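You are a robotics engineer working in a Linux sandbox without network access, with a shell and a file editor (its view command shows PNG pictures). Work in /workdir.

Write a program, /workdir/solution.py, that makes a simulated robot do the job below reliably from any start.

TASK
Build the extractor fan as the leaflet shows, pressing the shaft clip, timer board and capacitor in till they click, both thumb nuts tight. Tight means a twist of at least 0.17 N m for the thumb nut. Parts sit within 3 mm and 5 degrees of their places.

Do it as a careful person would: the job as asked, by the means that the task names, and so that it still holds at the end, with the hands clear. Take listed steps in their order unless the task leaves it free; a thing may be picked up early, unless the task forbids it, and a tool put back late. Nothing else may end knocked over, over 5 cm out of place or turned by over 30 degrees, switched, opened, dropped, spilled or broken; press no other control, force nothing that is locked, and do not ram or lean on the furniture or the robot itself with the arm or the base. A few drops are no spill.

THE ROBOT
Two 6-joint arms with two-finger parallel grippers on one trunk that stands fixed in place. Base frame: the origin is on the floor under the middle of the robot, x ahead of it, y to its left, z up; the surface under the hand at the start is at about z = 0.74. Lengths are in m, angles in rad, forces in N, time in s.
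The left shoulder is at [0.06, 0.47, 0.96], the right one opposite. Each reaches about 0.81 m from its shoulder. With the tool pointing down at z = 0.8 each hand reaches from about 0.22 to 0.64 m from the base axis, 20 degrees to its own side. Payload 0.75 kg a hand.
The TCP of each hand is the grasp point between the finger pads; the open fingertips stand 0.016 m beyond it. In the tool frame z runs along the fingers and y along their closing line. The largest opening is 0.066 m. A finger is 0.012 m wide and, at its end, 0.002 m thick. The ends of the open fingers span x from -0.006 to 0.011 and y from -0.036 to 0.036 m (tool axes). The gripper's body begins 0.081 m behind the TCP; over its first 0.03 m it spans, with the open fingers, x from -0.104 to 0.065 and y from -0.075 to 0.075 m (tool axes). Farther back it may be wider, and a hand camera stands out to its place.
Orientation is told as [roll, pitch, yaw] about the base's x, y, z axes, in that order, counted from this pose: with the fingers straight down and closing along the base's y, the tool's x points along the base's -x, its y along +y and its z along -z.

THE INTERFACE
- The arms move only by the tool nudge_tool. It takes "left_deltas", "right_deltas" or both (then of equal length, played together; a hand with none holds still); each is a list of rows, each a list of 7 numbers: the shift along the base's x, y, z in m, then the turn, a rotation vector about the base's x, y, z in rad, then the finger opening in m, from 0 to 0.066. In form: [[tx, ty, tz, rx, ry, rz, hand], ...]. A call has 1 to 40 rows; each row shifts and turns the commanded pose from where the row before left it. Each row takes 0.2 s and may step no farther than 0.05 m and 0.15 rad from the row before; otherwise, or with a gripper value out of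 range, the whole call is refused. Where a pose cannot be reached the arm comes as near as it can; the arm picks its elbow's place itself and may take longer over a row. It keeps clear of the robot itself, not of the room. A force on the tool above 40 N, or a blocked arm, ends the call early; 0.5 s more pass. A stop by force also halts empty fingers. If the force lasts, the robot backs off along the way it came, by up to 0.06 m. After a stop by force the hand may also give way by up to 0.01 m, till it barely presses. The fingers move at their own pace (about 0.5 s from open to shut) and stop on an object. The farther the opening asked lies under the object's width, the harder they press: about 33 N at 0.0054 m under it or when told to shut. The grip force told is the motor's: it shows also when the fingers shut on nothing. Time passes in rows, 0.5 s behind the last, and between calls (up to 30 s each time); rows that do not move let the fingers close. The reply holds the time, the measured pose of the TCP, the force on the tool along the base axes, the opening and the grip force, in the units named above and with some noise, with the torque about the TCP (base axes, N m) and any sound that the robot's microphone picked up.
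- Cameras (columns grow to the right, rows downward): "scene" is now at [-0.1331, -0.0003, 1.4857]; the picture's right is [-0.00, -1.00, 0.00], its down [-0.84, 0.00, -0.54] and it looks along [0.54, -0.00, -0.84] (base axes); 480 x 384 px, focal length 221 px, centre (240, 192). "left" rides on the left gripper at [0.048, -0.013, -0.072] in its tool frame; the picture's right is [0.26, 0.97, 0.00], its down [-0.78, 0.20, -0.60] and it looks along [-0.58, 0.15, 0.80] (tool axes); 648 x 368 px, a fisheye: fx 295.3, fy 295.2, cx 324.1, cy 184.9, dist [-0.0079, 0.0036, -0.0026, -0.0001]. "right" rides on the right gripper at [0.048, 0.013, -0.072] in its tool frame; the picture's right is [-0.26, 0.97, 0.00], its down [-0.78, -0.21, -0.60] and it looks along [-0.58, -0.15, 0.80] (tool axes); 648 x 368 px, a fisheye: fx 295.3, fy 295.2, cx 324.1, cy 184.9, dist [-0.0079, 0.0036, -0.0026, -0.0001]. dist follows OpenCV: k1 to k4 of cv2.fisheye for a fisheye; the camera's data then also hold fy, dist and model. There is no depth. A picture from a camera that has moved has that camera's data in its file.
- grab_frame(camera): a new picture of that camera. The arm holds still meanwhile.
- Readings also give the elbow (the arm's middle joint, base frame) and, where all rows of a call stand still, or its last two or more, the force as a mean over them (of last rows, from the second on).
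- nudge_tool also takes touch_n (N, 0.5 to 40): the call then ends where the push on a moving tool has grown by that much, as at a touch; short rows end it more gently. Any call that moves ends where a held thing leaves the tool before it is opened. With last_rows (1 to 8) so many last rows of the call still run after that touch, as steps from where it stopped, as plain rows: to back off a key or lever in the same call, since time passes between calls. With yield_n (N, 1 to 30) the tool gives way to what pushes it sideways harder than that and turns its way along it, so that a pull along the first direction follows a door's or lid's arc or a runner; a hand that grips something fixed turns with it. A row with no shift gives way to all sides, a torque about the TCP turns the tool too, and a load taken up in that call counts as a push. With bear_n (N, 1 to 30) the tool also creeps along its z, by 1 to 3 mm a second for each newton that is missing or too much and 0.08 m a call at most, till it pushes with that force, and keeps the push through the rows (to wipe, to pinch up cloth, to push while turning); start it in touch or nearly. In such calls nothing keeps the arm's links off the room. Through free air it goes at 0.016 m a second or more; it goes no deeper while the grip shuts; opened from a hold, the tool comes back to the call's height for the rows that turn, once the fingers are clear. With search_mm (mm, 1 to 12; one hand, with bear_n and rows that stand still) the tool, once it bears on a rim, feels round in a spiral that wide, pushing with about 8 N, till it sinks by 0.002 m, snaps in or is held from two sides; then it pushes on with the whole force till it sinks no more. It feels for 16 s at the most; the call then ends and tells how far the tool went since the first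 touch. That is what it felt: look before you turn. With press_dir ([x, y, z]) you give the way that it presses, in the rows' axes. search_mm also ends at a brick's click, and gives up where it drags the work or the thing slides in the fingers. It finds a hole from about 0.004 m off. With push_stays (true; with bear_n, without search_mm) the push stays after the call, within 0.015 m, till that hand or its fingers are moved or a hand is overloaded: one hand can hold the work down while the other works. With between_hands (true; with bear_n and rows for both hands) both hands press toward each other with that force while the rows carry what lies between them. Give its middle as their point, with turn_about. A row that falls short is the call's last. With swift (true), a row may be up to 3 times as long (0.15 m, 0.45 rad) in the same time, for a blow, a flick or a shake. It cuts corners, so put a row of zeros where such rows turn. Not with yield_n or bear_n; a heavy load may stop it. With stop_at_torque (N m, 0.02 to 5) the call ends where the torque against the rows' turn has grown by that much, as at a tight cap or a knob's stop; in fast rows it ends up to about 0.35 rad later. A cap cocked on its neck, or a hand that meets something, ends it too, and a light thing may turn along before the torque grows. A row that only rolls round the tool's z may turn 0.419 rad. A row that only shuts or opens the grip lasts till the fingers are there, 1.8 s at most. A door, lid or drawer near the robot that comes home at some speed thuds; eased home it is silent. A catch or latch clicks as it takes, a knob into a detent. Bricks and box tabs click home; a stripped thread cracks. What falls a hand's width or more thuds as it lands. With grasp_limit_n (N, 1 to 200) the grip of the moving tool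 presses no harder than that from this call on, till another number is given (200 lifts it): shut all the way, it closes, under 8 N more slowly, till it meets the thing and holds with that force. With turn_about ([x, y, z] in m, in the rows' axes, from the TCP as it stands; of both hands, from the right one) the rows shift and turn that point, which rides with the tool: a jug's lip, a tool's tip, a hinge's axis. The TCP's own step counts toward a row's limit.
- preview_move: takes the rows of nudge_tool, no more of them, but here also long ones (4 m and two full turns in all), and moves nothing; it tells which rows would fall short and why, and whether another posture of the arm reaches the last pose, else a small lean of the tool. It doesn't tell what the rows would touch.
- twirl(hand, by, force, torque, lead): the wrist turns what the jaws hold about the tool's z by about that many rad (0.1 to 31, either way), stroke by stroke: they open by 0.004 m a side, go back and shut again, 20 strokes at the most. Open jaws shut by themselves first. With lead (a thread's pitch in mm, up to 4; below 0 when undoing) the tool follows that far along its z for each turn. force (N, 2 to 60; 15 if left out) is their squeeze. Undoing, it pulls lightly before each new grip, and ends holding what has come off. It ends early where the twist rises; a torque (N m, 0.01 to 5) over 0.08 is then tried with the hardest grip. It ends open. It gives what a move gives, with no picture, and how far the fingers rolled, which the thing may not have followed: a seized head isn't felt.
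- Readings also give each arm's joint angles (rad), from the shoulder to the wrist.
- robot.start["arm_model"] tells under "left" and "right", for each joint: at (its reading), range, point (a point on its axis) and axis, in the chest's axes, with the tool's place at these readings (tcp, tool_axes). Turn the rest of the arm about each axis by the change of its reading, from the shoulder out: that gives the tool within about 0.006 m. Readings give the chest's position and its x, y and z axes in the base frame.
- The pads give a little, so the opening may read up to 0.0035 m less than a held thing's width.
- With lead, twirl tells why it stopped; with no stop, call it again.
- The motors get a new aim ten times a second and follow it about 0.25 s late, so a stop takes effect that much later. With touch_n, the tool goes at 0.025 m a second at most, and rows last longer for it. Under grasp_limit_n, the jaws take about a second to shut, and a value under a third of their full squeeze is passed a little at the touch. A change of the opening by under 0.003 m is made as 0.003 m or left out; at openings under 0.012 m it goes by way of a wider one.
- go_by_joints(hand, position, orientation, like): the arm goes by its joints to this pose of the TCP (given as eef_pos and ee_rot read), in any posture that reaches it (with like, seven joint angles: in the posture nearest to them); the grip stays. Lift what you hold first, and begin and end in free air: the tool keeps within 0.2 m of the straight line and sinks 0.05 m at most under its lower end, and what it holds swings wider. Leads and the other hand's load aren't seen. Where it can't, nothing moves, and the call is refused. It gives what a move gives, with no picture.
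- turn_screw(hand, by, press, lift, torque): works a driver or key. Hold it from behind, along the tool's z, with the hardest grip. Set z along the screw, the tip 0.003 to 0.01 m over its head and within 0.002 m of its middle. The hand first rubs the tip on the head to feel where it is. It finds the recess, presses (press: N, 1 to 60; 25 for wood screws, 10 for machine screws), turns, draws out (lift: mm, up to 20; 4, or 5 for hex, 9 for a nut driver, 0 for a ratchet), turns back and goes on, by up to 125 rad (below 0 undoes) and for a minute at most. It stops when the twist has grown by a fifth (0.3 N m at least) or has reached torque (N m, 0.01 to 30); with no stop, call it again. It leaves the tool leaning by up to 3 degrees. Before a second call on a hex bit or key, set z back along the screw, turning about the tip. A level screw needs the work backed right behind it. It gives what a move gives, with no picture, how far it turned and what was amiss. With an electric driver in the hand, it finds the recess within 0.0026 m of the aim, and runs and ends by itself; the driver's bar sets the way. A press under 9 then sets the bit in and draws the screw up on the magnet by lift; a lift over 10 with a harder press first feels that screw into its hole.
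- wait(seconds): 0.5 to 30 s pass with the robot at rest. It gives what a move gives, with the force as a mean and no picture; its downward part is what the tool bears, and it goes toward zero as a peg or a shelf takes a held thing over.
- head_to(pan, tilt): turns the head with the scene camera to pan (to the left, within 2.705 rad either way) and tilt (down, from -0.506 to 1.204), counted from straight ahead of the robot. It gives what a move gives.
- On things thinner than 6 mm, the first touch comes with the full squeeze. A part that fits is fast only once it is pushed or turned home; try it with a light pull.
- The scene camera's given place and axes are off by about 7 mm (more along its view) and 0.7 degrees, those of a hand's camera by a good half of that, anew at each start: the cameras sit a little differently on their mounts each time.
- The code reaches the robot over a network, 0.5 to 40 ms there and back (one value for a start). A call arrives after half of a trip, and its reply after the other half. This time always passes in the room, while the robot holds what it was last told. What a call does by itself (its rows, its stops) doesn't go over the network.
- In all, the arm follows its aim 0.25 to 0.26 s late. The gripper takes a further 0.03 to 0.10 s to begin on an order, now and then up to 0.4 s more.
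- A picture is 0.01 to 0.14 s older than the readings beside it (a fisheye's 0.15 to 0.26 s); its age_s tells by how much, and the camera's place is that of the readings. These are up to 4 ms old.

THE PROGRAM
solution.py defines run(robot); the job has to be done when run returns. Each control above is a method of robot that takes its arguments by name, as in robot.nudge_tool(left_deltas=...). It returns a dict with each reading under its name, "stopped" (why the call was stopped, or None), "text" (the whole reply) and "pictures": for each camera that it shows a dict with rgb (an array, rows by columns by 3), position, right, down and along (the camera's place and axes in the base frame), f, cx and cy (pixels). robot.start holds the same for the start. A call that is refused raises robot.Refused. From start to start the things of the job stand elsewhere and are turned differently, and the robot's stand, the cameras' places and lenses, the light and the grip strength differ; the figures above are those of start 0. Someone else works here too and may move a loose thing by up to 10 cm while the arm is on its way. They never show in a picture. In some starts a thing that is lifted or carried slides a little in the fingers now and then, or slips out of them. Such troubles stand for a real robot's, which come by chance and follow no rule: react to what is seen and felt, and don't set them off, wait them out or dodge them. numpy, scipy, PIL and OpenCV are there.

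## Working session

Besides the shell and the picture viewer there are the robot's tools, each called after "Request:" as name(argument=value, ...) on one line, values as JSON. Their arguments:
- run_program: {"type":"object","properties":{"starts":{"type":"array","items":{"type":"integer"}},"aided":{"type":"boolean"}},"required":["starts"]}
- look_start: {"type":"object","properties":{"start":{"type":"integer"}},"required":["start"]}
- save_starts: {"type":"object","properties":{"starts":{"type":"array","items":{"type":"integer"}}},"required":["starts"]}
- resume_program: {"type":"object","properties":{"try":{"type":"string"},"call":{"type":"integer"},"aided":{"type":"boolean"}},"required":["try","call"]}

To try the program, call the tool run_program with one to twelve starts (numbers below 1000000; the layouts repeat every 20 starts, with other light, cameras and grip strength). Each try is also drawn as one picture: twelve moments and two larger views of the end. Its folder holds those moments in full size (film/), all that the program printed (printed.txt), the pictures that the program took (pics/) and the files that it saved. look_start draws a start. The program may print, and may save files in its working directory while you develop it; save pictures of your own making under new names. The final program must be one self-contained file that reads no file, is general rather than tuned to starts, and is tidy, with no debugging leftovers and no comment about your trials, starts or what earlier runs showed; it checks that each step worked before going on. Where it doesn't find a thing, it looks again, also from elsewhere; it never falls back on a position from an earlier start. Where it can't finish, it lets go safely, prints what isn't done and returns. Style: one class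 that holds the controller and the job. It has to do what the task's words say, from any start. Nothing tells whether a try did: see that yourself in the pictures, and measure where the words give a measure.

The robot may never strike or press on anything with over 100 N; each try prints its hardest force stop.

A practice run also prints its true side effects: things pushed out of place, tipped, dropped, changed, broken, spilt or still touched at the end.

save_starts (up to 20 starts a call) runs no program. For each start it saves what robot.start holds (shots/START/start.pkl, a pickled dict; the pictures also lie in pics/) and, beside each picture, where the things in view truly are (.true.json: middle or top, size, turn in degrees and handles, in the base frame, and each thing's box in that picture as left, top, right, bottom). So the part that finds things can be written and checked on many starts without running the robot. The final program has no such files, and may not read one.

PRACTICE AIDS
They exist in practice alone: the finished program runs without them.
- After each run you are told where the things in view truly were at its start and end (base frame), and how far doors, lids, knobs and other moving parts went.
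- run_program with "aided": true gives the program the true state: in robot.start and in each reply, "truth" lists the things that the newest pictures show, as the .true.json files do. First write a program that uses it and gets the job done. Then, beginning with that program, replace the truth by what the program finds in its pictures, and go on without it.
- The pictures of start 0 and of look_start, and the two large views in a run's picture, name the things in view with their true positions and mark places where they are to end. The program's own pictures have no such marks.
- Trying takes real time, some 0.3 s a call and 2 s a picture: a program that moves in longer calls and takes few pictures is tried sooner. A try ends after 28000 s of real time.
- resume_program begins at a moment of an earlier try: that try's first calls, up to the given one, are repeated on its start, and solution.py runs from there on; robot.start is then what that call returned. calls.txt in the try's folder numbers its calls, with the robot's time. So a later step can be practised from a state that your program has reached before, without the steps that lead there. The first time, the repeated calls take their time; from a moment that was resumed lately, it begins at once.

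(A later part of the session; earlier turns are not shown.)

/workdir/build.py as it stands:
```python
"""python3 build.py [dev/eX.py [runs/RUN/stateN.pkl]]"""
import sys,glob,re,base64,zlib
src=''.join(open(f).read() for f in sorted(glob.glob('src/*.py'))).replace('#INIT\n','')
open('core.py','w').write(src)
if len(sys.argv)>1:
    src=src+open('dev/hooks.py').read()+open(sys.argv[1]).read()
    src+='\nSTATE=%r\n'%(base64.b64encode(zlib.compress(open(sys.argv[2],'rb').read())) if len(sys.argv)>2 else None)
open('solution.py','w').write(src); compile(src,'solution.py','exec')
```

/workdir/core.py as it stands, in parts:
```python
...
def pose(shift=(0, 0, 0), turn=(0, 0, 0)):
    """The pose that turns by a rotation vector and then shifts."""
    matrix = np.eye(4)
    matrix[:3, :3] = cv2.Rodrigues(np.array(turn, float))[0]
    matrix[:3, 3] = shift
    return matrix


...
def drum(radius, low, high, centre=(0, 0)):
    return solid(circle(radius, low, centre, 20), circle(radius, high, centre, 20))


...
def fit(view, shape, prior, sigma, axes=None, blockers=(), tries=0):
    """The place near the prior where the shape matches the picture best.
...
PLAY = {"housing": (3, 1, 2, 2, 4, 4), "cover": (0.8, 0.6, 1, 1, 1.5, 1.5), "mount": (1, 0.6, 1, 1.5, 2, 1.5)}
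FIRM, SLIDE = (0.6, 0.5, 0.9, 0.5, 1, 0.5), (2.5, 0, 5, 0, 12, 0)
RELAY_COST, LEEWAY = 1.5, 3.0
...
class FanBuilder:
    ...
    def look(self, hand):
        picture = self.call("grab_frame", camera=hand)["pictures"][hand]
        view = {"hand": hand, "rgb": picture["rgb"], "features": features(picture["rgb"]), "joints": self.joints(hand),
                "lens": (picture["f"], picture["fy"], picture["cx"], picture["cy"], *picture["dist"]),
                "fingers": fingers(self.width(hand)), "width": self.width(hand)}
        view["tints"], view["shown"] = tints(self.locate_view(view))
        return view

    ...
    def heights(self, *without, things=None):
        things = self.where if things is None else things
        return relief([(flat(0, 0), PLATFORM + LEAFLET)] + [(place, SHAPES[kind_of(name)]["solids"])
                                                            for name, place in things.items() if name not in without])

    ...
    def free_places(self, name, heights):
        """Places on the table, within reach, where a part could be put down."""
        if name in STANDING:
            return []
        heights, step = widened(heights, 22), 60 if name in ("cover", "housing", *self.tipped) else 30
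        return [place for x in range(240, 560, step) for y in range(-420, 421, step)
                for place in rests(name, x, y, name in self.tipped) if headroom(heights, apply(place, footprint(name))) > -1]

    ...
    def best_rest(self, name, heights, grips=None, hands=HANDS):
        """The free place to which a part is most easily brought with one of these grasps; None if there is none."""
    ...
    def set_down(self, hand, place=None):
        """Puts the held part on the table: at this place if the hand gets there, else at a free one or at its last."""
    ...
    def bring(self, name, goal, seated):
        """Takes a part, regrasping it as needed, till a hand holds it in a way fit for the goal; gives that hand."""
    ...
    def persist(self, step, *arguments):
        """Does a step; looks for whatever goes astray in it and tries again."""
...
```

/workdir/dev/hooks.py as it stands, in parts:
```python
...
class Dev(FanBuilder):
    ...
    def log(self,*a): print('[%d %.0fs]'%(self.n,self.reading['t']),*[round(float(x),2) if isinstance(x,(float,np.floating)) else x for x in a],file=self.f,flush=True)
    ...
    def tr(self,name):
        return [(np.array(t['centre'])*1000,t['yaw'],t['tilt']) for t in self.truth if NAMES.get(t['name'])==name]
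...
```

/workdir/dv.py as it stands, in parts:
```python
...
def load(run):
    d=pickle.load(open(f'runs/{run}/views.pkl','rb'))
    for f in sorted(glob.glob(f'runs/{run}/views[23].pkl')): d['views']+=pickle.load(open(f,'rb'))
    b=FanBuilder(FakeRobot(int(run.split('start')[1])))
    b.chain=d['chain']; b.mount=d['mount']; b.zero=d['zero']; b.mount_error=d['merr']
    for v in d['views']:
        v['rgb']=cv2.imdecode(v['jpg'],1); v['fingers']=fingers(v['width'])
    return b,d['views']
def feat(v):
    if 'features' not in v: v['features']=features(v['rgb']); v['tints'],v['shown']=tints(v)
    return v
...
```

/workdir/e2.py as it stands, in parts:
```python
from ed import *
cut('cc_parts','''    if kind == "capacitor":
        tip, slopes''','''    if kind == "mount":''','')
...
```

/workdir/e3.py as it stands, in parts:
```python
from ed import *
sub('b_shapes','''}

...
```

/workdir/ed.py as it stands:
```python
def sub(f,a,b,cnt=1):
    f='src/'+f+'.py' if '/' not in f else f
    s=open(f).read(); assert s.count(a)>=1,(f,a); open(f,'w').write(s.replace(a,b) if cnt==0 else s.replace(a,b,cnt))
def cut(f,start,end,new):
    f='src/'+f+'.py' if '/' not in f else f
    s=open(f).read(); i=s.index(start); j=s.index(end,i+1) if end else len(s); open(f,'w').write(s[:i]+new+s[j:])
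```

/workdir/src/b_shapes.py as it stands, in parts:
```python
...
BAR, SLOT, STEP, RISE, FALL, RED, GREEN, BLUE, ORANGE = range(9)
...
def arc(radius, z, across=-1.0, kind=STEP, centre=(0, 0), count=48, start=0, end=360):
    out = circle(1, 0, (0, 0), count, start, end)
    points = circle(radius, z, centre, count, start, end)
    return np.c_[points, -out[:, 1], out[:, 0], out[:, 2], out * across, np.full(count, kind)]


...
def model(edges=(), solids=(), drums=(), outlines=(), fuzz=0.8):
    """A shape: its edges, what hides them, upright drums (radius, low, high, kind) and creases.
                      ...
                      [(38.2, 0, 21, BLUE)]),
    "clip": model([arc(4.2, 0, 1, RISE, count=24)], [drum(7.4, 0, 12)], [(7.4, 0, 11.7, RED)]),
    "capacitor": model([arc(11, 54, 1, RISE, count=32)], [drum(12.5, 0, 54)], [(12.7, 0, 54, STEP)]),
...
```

```bash
cd /workdir && cat > t86.py <<'E'
from dv import *
import os
if not os.path.exists('/tmp/clipD.pkl'):
    D=[]
    for run in [f'040_start{s}' for s in(121,122,123,124,125,128,129,130,131,135)]+['043_start124']:
        b,V=load(run)
        for v in V:
            F=[T for n,T in v.get('fits',[]) if n=='clip']
            if len(F) in(1,2) and 'clip' not in v['fitted']: feat(v); D.append(({k:v[k] for k in('features','camera','tool','fingers','lens','rgb')},F[0],(2 if run[:3]=='043' else 0)+(len(F)==2)))
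    pickle.dump(D,open('/tmp/clipD.pkl','wb'))
D=pickle.load(open('/tmp/clipD.pkl','rb')); print(np.bincount([d[2] for d in D]))
def clip(r=7.4,lo=0,hi=11.7,fuzz=0.8): return model([arc(4.2,0,1,RISE,count=24)],[drum(7.4,0,12)],[(r,lo,hi,RED)],[],fuzz)
for kw in eval(sys.argv[1]):
    S=clip(**kw); R=[[],[],[],[]]
    for v,T,k in D:
        f=fit(v,S,T,np.array((.7,.7,.9,.3,.3,.3)),pose(T[:3,3]),tries=90); R[k].append((f['match'],f['change'][2]))
    print(kw,*[np.r_[np.mean(r,0),np.percentile(np.array(r)[:,0],10)] for r in R],flush=True)
E
python3 t86.py "[dict(r=r,hi=h) for r in (7.3,7.45,7.6) for h in (11.3,11.7,12.1,12.5)]"
```

```text
[22 36  8 12]
{'r': 7.3, 'hi': 11.3} [0.85 0.15 0.76] [0.72 0.12 0.51] [0.77 0.09 0.61] [ 0.53 -0.03  0.4 ]
{'r': 7.3, 'hi': 11.7} [ 0.84 -0.08  0.77] [0.76 0.01 0.6 ] [0.71 0.04 0.57] [0.61 0.09 0.45]
{'r': 7.3, 'hi': 12.1} [ 0.77 -0.2   0.66] [ 0.72 -0.09  0.55] [0.63 0.02 0.51] [ 0.61 -0.05  0.46]
{'r': 7.3, 'hi': 12.5} [ 0.69 -0.22  0.61] [ 0.66 -0.11  0.51] [0.59 0.11 0.51] [ 0.5  -0.06  0.32]
{'r': 7.45, 'hi': 11.3} [ 0.82 -0.12  0.72] [0.74 0.1  0.62] [ 0.74 -0.12  0.61] [ 0.52 -0.02  0.4 ]
{'r': 7.45, 'hi': 11.7} [ 0.73 -0.24  0.6 ] [ 0.7  -0.02  0.5 ] [ 0.68 -0.17  0.55] [0.61 0.01 0.43]
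{'r': 7.45, 'hi': 12.1} [ 0.64 -0.28  0.56] [ 0.63 -0.1   0.44] [ 0.58 -0.13  0.51] [ 0.55 -0.03  0.42]
{'r': 7.45, 'hi': 12.5} [ 0.6  -0.16  0.54] [ 0.59 -0.05  0.45] [ 0.58 -0.12  0.51] [0.45 0.   0.3 ]
{'r': 7.6, 'hi': 11.3} [ 0.63 -0.21  0.48] [0.69 0.04 0.43] [ 0.62 -0.12  0.53] [0.55 0.   0.39]
{'r': 7.6, 'hi': 11.7} [ 0.53 -0.23  0.45] [ 0.61 -0.06  0.4 ] [ 0.58 -0.23  0.46] [ 0.58 -0.04  0.4 ]
{'r': 7.6, 'hi': 12.1} [ 0.49 -0.12  0.43] [ 0.55 -0.1   0.4 ] [ 0.48 -0.12  0.42] [0.49 0.   0.37]
{'r': 7.6, 'hi': 12.5} [0.49 0.06 0.44] [0.51 0.01 0.43] [ 0.49 -0.13  0.43] [0.42 0.06 0.27]
```

```bash
cd /workdir && python3 t86.py "[dict(r=r,hi=h,fuzz=f) for r in (7.2,7.35) for h in (11.55,) for f in (0.8,1.1,1.4)]"; grep -n "check_hold(self" -A22 src/e_handle.py | head -5 >/dev/null; for f in runs/039*/out.txt runs/040*/out.txt; do grep -B2 -A1 "SLID" $f | grep -v "hold again" | sed -E 's/^\[[0-9]+ [0-9]+s\] //' | tr -s ' ' | tr '\n' ' ' | sed 's/-- /\n/g'; echo; done | grep -v '^$' | sed -E 's/hold ([a-z]+( [12])?) \[[^]]*\] \[[^]]*\]/\1/; s/SLID.*below tcp//' | cut -c1-200
```

```text
[22 36  8 12]
{'r': 7.2, 'hi': 11.55, 'fuzz': 0.8} [0.81 0.19 0.7 ] [0.69 0.11 0.5 ] [0.71 0.14 0.61] [0.54 0.06 0.43]
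{'r': 7.2, 'hi': 11.55, 'fuzz': 1.1} [0.87 0.19 0.79] [0.75 0.11 0.57] [0.8  0.14 0.7 ] [0.63 0.06 0.5 ]
{'r': 7.2, 'hi': 11.55, 'fuzz': 1.4} [0.91 0.19 0.84] [0.79 0.11 0.61] [0.85 0.14 0.76] [0.69 0.06 0.56]
{'r': 7.35, 'hi': 11.55, 'fuzz': 0.8} [ 0.84 -0.09  0.78] [0.76 0.05 0.64] [0.72 0.04 0.59] [0.58 0.08 0.44]
{'r': 7.35, 'hi': 11.55, 'fuzz': 1.1} [ 0.9  -0.09  0.85] [0.82 0.05 0.71] [0.79 0.04 0.66] [0.65 0.08 0.5 ]
{'r': 7.35, 'hi': 11.55, 'fuzz': 1.4} [ 0.92 -0.09  0.89] [0.85 0.05 0.74] [0.83 0.04 0.7 ] [0.71 0.08 0.56]
board found 14 match 0.27 slid [0.23 0.19 4.71] [0.01 1.31 0.06] found 26 match 0.52  37.95 tilt 0 0.88 err [-3.19 -1.64 2.4 ] w 0.9 
ring found 36 match 0.32 slid [-2.74 -0.02 -2.42] [ 0.05 -0.35 -0.01] found 90 match 0.80  15.38 tilt 0 0.11 err [-0.44 0.22 0.96] w 50.8 
board found 21 match 0.41 slid [ 1.62 0.13 -2.36] [ 0.03 0.61 -0.01] found 30 match 0.57  27.73 tilt 0 0.55 err [ 0.33 -1.29 1.32] w 0.9 
clip found 9 match 0.44 slid [-0.47 0.07 -0.17] [-0.01 -5.19 0. ] found 18 match 0.88  12.43 tilt 0 5.13 err [ 0. 0. -1.03] w 13.7 
clip found 11 match 0.56 slid [0.78 0.21 1.36] [-0.04 -4.08 0. ] found 18 match 0.90  13.53 tilt 5 5.83 err [ 0.11 -0.16 -0.87] w 13.6 
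mount found 46 match 0.60 slid [0.14 0.98 3.29] [-1.08 -2.17 0.17] found 64 match 0.82  22.88 tilt 4 1.45 err [ 0.15 -0.37 -0.3 ] w 3.5 
capacitor found 44 match 0.37 slid [-2.2 -0.1 2.24] [-0.15 1.09 -0.15] found 83 match 0.71  12.55 tilt 3 2.86 err [0. 0. 0.52] w 23.5 
clip found 10 match 0.48 slid [-0.01 0.21 0.23] [-0.03 -5.54 0. ] found 20 match 0.95  11.59 tilt 0 5.09 err [ 0. 0. -1.53] w 14.0 
capacitor found 75 match 0.62 slid [-1.47 -0.12 -1.88] [-0.19 -0.69 -0. ] found 106 match 0.89  23.63 tilt 1 0.95 err [ 0. 0. -0.06] w 23.4 
motor found 18 match 0.40 slid [-2.27 -0.06 0.81] [-0.01 7.93 -0. ] found 28 match 0.64  17.78 tilt 1 8.76 err [-0.13 0.3 -0.97] w 4.8 
clip found 11 match 0.53 slid [-0.46 0.07 1.3 ] [-0.02 -4.14 0. ] found 19 match 0.93  11.12 tilt 0 3.97 err [ 0. 0. -2.61] w 13.9 
mount found 48 match 0.63 slid [ 2.82 0.86 -0.55] [-0.35 -1.32 -0.01] found 64 match 0.81  15.32 tilt 1 1.47 err [ 0. 0. -0.31] w 4.0 
flap found 27 match 0.53 slid [-2.67 0.04 2.03] [0.18 1.03 0.2 ] found 37 match 0.75  36.0 tilt 1 1.2 err [ 0.5 1.6 -2.33] w 1.8 
board found 26 match 0.54 slid [-1.43 -0.07 -3.13] [-0.04 -0.05 -0.01] found 36 match 0.79  31.39 tilt 1 0.98 err [0. 0. 1.4] w 0.8 
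clip found 9 match 0.46 slid [-0.48 -0.09 1.1 ] [ 0.02 -2.61 -0. ] found 17 match 0.83  11.82 tilt 0 2.32 err [ 0. 0. -1.96] w 13.4 
clip found 6 match 0.29 slid [ 1.71 0.54 -1.88] [-0.04 -6.52 -0.01] found 15 match 0.75  12.73 tilt 0 6.82 err [0. 0. 1.9] w 13.5 
board found 4 match 0.09 slid [ 3.07 0.25 -2.83] [0. 0.48 0.12] found 34 match 0.66  30.87 tilt 2 2.35 err [0. 0. 1.72] w 0.8 
board found 29 match 0.59 slid [ 0.96 -0.25 -6.07] [-0.04 -0.03 -0.07] found 40 match 0.84  30.57 tilt 1 1.27 err [0. 0. 5.28] w 0.9 
clip found 10 match 0.52 slid [-0.17 0.12 1.65] [-0.02 -4.27 -0. ] found 18 match 0.90  12.57 tilt 1 3.87 err [ 0. 0. -2.2] w 14.1 
board found 18 match 0.36 slid [ 1.25 -0.02 1.5 ] [-0.01 3.3 -0.02] found 39 match 0.76  33.04 tilt 2 2.13 err [-0.03 -1. 1.75] w 1.1 
```

```bash
cd /workdir && cat > e4.py <<'E'
from ed import *
sub('b_shapes','[(7.4, 0, 11.7, RED)]),','[(7.35, 0, 11.55, RED)], [], 1.4),')
sub('cc_parts','(2.5, 0, 5, 0, 12, 0)','(2.5, 0, 5, 0, 4, 0)')
E
PYTHONPATH=. python3 e4.py; cat > dev/e62.py <<'E'
def experiment(b):
    """fetch the far capacitor"""
    goal=b.best_rest('capacitor',b.heights('capacitor'))
    P=[p for p in b.free_places('capacitor',b.heights('capacitor')) if p[2,2]>0.9 and 290<p[0,3]<490]; goal=min(P,key=lambda p:abs(p[1,3]+200))
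    b.persist(lambda: b.set_down(b.bring('capacitor',goal,False),goal)); b.look('left'); b.look('right'); b.log('TRUE',b.tr('capacitor'))
E
python3 build.py dev/e62.py runs/040_start131/state68.pkl
```

```text
(no output)
```

Request:
resume_program(try="040_start131", call=68, aided=true)

```text
start 131: the program ran to its end; ended at 289 s after 66 calls; force stops 0; side effects: none; picture: runs/044_start131/film.png
truly, at the start (base frame, m): fan housing middle [0.517, 0.221, 0.782], turned 15.0 degrees; draught flap middle [0.413, -0.159, 0.781], turned -96.0 degrees; rubber motor mount middle [0.284, -0.043, 0.748], turned -161.0 degrees; fan motor middle [0.335, 0.145, 0.763], turned 83.0 degrees; blue impeller middle [0.32, 0.239, 0.75], turned -100.0 degrees; grey inlet ring middle [0.303, 0.423, 0.747], turned -72.0 degrees; round lint filter middle [0.331, -0.239, 0.747], turned -49.0 degrees; grille cover middle [0.602, -0.212, 0.76], turned -95.0 degrees; red shaft clip middle [0.49, 0.035, 0.746], turned -142.0 degrees; timer board middle [0.454, -0.163, 0.779], turned 174.0 degrees; capacitor middle [0.641, -0.027, 0.752], turned 98.0 degrees; thumb nut middle [0.521, 0.362, 0.747], turned 23.0 degrees; thumb nut middle [0.549, 0.487, 0.747], turned 101.0 degrees; small slotted holder middle [0.436, -0.161, 0.756], turned -96.0 degrees
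truly, at the end (base frame, m): fan housing middle [0.517, 0.221, 0.782], turned 15.0 degrees; draught flap middle [0.413, -0.159, 0.781], turned -96.0 degrees; fan motor middle [0.335, 0.145, 0.763], turned 83.0 degrees; blue impeller middle [0.32, 0.239, 0.75], turned -100.0 degrees; grey inlet ring middle [0.303, 0.423, 0.747], turned -72.0 degrees; round lint filter middle [0.331, -0.239, 0.747], turned -49.0 degrees; grille cover middle [0.544, -0.31, 0.76], turned -120.0 degrees; timer board middle [0.454, -0.163, 0.779], turned 174.0 degrees; capacitor middle [0.424, -0.248, 0.767], turned 93.0 degrees; thumb nut middle [0.549, 0.487, 0.747], turned 101.0 degrees; small slotted holder middle [0.436, -0.161, 0.756], turned -96.0 degrees; leaflet middle [0.824, -0.037, 0.873], turned -84.0 degrees
```

```bash
cd /workdir && grep -vE "candidate|lower" runs/044_start131/out.txt | tr -s ' ' | cut -c1-190 | head -60
```

```text
[68 185s] route cover right 64 1.86 [ 540. -300. 740.] True
[70 192s] spot cover [1.35 1.67 1.75] [ 0.05 0.3 -0.01] found 233 match 0.69
[74 196s] spot cover [-0.03 -0.34 0.69] [0.05 0.36 0.04] found 223 match 0.73
[80 203s] grip cover 34.1 33.3 [ 0.53 -0.31 0.94 0. 0. -0. ]
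[82 205s] hold cover [-1.13 -1.36 0.47] [ 0.11 -0.84 0.57] found 145 match 0.53 slid [-1.55 -1.65 0.17] [ 0.14 -0.31 0.21] found 176 match 0.65
[82 205s] inhand cover below tcp 28.57 tilt 0 0.61 err [0. 0. 4.09] w 34.1
[84 208s] hold cover [-1.58 -1.6 0.23] [ 0.16 -0.14 0.18] found 183 match 0.68 slid [-1.6 -1.59 0.25] [ 0.17 -0.11 0.18] found 183 match 0.67
[84 208s] inhand cover below tcp 28.67 tilt 1 1.06 err [0. 0. 4.48] w 34.1
[90 217s] route capacitor right 69 18.47 [420. 87. 752.5] False
[92 224s] spot capacitor [ 0.15 -1.14 2.37] [-0.04 -0.01 -0.12] found 117 match 0.78
[94 226s] spot capacitor [ 0.02 -0.21 -0.07] [-0.05 -0.01 -0.18] found 123 match 0.82
[98 232s] grip capacitor 57.0 30.9 [-0.04 -0.09 -0.34 -0. -0. -0. ]
[100 234s] hold capacitor [-0.1 -0.49 -0.92] [0.12 0.05 0.02] found 59 match 0.48 slid [-0.3 -0.19 -1.23] [-0.04 -3.73 0.05] found 60 match 0.49
[100 234s] inhand capacitor below tcp 13.02 tilt 89 89.44 err [0. 0. 3.82] w 57.0
[102 237s] hold capacitor [-0.07 -0.51 -0.87] [ 0.09 0.08 -0.02] found 61 match 0.50 slid [-2.56 -0.49 2.34] [0.09 0.1 0.02] found 62 match 0.51
[102 237s] inhand capacitor below tcp 12.09 tilt 91 90.72 err [0. 0. 1.23] w 57.0
[110 249s] route capacitor right 3 5.87 [ 420. -240. 740.] True
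[112 259s] spot capacitor [11.96 3.72 0.39] [-0.13 -0. 1.27] found 134 match 0.90
[116 263s] spot capacitor [0.15 0.21 0.07] [-0.21 -0. -0.01] found 133 match 0.88
[122 270s] grip capacitor 23.2 32.7 [ 0.2 -0.97 0.09 0. -0. 0. ]
[124 272s] hold capacitor [-0.93 -1.81 -0.7 ] [-0.05 0.11 -0.07] found 103 match 0.76 slid [ 0.98 -1.64 1.26] [-0.37 7.63 -0.34] found 40 match 0.32
[124 272s] inhand capacitor below tcp 8.27 tilt 90 89.45 err [0. 0. 1.06] w 23.2
[126 280s] hold capacitor [-0.81 -1.74 -0.91] [-0.1 0.08 -0.12] found 101 match 0.76 slid [-0.85 -1.75 -0.88] [-0.11 0.07 -0.13] found 101 match 0.76
[126 280s] inhand capacitor below tcp 12.14 tilt 4 2.91 err [0. 0. 3.15] w 23.2
[134 289s] TRUE [(array([ 424., -248., 767.]), 93.0, 0)]
[134 289s] cpu 17.21
```

```bash
cd /workdir; cat sm.py; for n in mount flap motor impeller clip board capacitor ring filter cover; do echo "-- $n"; for s in 121 122 123 124 125 128 129 130 135; do grep "TRUE $n" runs/040_start$s/out.txt | tail -1 | sed -E 's/.*TRUE [a-z]+ //; s/ H .*//' | tr -s ' ' | tr '\n' ';'; done; echo; done
```

```text
"python3 sm.py RUNPREFIX... : summary of runs"
import sys,glob,re,numpy as np
EXP={'mount':(-22,0,12.6),'flap':(-48.9,64.1,35),'motor':(-22,0,27),'impeller':(-22,0,36),'clip':(-22,0,47.6),'board':(65.5,-34,35),'capacitor':(60,26,31),'ring':(-22,0,57.3),'filter':(-22,0,60),'cover':(0,0,66.3)}
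def nums(s): return [float(x) for x in re.findall(r'-?(?:\d+\.?\d*(?:e-?\d+)?|inf)',s)]
def one(d):
    L=open(d+'/out.txt').read().split('\n'); out=[]; step=''; T={}; info={}; hy={'left':[],'right':[]}; hand='left'; tw={}
    for l in L:
        m=re.match(r'\[(\d+) (\d+)s\] +(.*)',l)
        if not m:
            if l.strip(): out.append('   '+l[:170])
            continue
        n,t,s=m.groups(); w=s.split()
        if w[0]=='=====': step=' '.join(w[2:]) or w[1]
        elif w[0]=='TRUE' and w[1] in EXP:
            x=nums(s); e=np.array(x[:3])-EXP[w[1]]; T[w[1]]=(np.linalg.norm(e),x[4],x[3])
        elif w[0]=='errors' and max(nums(re.sub(r'nut \d','',s)))>10: out.append(s)
        elif w[0]=='stand': out.append(f'[{n}] '+s[:s.rindex('[')])
        elif w[0]=='route':
            hand='left' if ' left ' in s else 'right'
            if w[-1]=='False': info.setdefault(step,[]).append('relay')
        elif w[0]=='hold' and 'hold' not in prev and 'grip' in prev: hy[hand].append(nums(s[s.index('['):])[1])
        elif w[0] in('LOST','FAILED','no','NOT','SLID','slipped') or s.startswith('found again'): out.append(f'[{n}] {step}: {s[:110]}')
        elif w[0]=='!!' and not s.endswith("None ['heard: snap']"): out.append(f'[{n}] {step}: {s[:130]}')
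        elif w[0]=='inserted' and np.any(nums(s[s.index('['):])[:2]): info.setdefault(step,[]).append('peck')
        elif w[0] in('pressed','tamped'): info.setdefault(step,[]).append(w[0][0]+'%.0f'%nums(re.sub(r'nut \d','',s))[0]+('*' if 'snap' in s or 'True' in s else ''))
        elif w[0]=='inhand':
            x=nums(re.sub(r'nut \d','',s)); e=np.array(x[3:6])
            if (abs(e[2])>2.2 or abs(x[1]-x[2])>3.5) and w[1]!='housing': info.setdefault(step,[]).append('E%.0f/%.0f'%(e[2],x[2]-x[1]))
        elif w[0]=='seated':
            x=nums(re.sub(r'nut \d','',s))
            if np.linalg.norm(x[:3])>3 or x[3]>4: info.setdefault(step,[]).append('S%.0f/%.0f'%(np.linalg.norm(x[:3]),x[3]))
        elif w[0]=='misfit':
            v=nums(re.sub(r'nut \d','',s))[0]
            if v>0.9: info.setdefault(step,[]).append('M%.1f'%v)
        elif w[0]=='tightened': info.setdefault(step,[]).append('T'+w[-1]+'@%.0f'%tw.get(step,0))
        elif w[0]=='turn': tw[step]=float(w[3])
        elif w[0]=='cpu': out.append(f'{n} calls {t}s cpu {w[1]}')
        if w[0] in('grip','hold','route'): prev=w[0]
    seen={}
    for o in out: seen.setdefault(re.sub(r'[-\d.]+','',o),[]).append(o)
    out=[v[0]+(f' x{len(v)}' if len(v)>1 else '') for v in seen.values()][:14]
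    info={k:[x for x in v if x!='peck']+([f"peck{v.count('peck')}"] if 'peck' in v else []) for k,v in info.items()}
    print('##',d.split('/')[-1]); print(*out,sep='\n')
    print(' '.join(f"{k[:4] if k[:3]!='nut' else k}:{','.join(v)}" for k,v in info.items()))
    print('true',' '.join(f"{k[:4]} {v[0]:.1f}/{v[1]:.0f}"+(f'/yaw{v[2]:.0f}' if k in('flap','board') and abs((v[2]+180)%360-180)>2 else '') for k,v in T.items() if v[0]>1.7 or v[1]>1 or k in('flap','board') and abs((v[2]+180)%360-180)>2),'| holdy',*[f'{np.median(v):.1f}' for v in hy.values() if v])
for a in sys.argv[1:]:
    for d in sorted(glob.glob(f'runs/{a}*')): one(d)
-- mount
[-22.07 -0.24 13. ] -49 1;[-22.81 -0.37 12. ] -140 0;[-22.24 0.03 13. ] 113 0;[-22.77 -1.41 13. ] 329 0;[-21.82 -0.74 13. ] 133 0;[-22.49 0.96 13. ] -188 1;[-22.05 0.38 13. ] 66 1;[-22.43 -0.08 13. ] 81 1;[-21.75 0.41 13. ] -70 0;
-- flap
[-48.29 63.97 35. ] 0 0;[-48.23 64.4 35. ] 0 0;[-47.77 64.25 35. ] -1 0;[-50.01 63.39 35. ] 0 0;[-49.15 63.9 35. ] 0 0;[-47.86 64.7 35. ] 0 0;[-48.61 63.94 35. ] 0 0;[-48.81 63.71 35. ] 0 0;[-49.24 63.73 35. ] 0 0;
-- motor
[-21.84 1.5 27. ] -46 0;[-22.56 -1.34 27. ] -47 0;[-22.24 0.03 27. ] 274 0;[-22.77 -1.41 27. ] 307 0;[-22.28 0.15 27. ] 6 0;[-21.53 0.7 27. ] -167 0;[-22.05 0.38 27. ] 109 0;[-22.43 -0.08 27. ] -192 0;[-23.1 0. 27. ] 130 0;
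-- impeller
[-22.96 -0.71 36. ] 155 0;[-21.59 -1.1 36. ] -43 0;[-21.75 1.36 36. ] 110 0;[-22.77 -1.41 36. ] 98 0;[-21.82 -0.74 36. ] 30 0;[-21.53 0.7 36. ] 16 0;[-21.97 1.38 36. ] 18 0;[-22.43 -0.08 36. ] -88 0;[-22.63 0.88 36. ] -6 0;
-- clip
[-22.07 -0.24 48. ] 88 0;[-22.56 -1.34 48. ] 30 0;[-22.24 0.03 48. ] 291 0;[-22.77 -1.41 48. ] 4 0;[-22.28 0.15 48. ] -40 0;[-21.53 0.7 48. ] 9 0;[-22.05 0.38 48. ] -56 0;[-22.43 -0.08 48. ] 135 0;[-23.1 0. 48. ] -97 0;
-- board
[ 66. -33.82 35. ] 1 0;[ 64.97 -34.14 35. ] 0 0;[ 65.41 -34.13 35. ] -1 0;[ 65.37 -34.63 35. ] 0 0;[ 65.64 -33.62 35. ] 0 0;[ 65.46 -33.99 35. ] -1 0;[ 65.25 -34.36 35. ] 0 0;[ 65.22 -33.8 35. ] 0 0;[ 65.53 -33.53 35. ] 0 0;
-- capacitor
[60.02 26.42 31. ] 135 0;[59.43 25.29 31. ] 174 0;[60.78 25.5 32. ] 149 0;[59.75 25.65 31. ] 166 1;[59.82 26.27 31. ] 0 0;[60.63 25.28 31. ] -31 1;[60.52 26.28 31. ] 149 0;[60.59 25.93 31. ] 27 0;[59.86 26.11 31. ] 78 0;
-- ring
[-21.66 1.12 57. ] 293 0;[-21.84 -0.13 57. ] -136 0;[-22.24 0.03 57. ] -20 0;[-22.48 -0.45 57. ] 299 0;[-22.73 1.04 57. ] 204 0;[-21.79 -0.26 57. ] 92 0;[-21.06 0.29 57. ] 130 0;[-22.43 -0.08 57. ] 9 0;[-22.69 -1.35 57. ] -159 0;
-- filter
[-21.66 1.12 60. ] 28 0;[-21.59 -1.1 60. ] 37 0;[-22.24 0.03 60. ] -40 0;[-22.48 -0.45 60. ] -1 0;[-22.73 1.04 60. ] 120 0;[-21.79 -0.26 60. ] -184 0;[-22.05 0.38 60. ] 202 0;[-21.55 -0.56 60. ] 144 0;[-23.16 -2.24 60. ] -31 0;
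-- cover
[-0.6 -0.15 67. ] 180 0;[-1.46 0.83 66. ] 180 0;[-0.31 0.32 66. ] 0 0;[-0.05 1.06 66. ] 0 0;[ 0.08 0.32 66. ] 180 0;[-0.21 -0.87 66. ] 0 0;[ 0.04 0.45 66. ] 180 0;[-0.47 0.33 66. ] 0 0;[-0.75 -0.56 66. ] 0 0;
```

```bash
cd /workdir && python3 build.py dev/full.py && wc -l solution.py && ls runs | tail -20 && cat dev/full.py && cat build.py
```

```text
2073 solution.py
039_start116
039_start117
039_start118
039_start119
040_start120
040_start121
040_start122
040_start123
040_start124
040_start125
040_start126
040_start128
040_start129
040_start130
040_start131
040_start135
041_start124
042_start124
043_start124
044_start131
def experiment(b):
    """whole job with truth logging where available"""
    persist=b.persist
    def p(step,*a):
        b.log('=====',step.__name__,*a); b.state(f'state{b.n}.pkl')
        try: persist(step,*a)
        except b.Failed as e: b.log('FAILED',e); raise
        if a: true_rel(b,a[0])
        if a and a[0]=='filter':
            for n in ('mount','flap','motor','impeller','clip','board','capacitor','ring'): true_rel(b,n)
        if step.__name__=='find_parts' and b.truth:
            T={}
            for v in b.views:
                b.truth=v['truth']
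                for n in b.where:
                    if b.tr(kind_of(n)): T[n]=min([(round(norm(apply(b.where[n],footprint(n).mean(0))[:2]-c[:2]))) for c,_,_ in b.tr(kind_of(n))]+[T.get(n,999)])
            b.log('errors',T)
    b.persist=p
    b.build()
"""python3 build.py [dev/eX.py [runs/RUN/stateN.pkl]]"""
import sys,glob,re,base64,zlib
src=''.join(open(f).read() for f in sorted(glob.glob('src/*.py'))).replace('#INIT\n','')
open('core.py','w').write(src)
if len(sys.argv)>1:
    src=src+open('dev/hooks.py').read()+open(sys.argv[1]).read()
    src+='\nSTATE=%r\n'%(base64.b64encode(zlib.compress(open(sys.argv[2],'rb').read())) if len(sys.argv)>2 else None)
open('solution.py','w').write(src); compile(src,'solution.py','exec')
```

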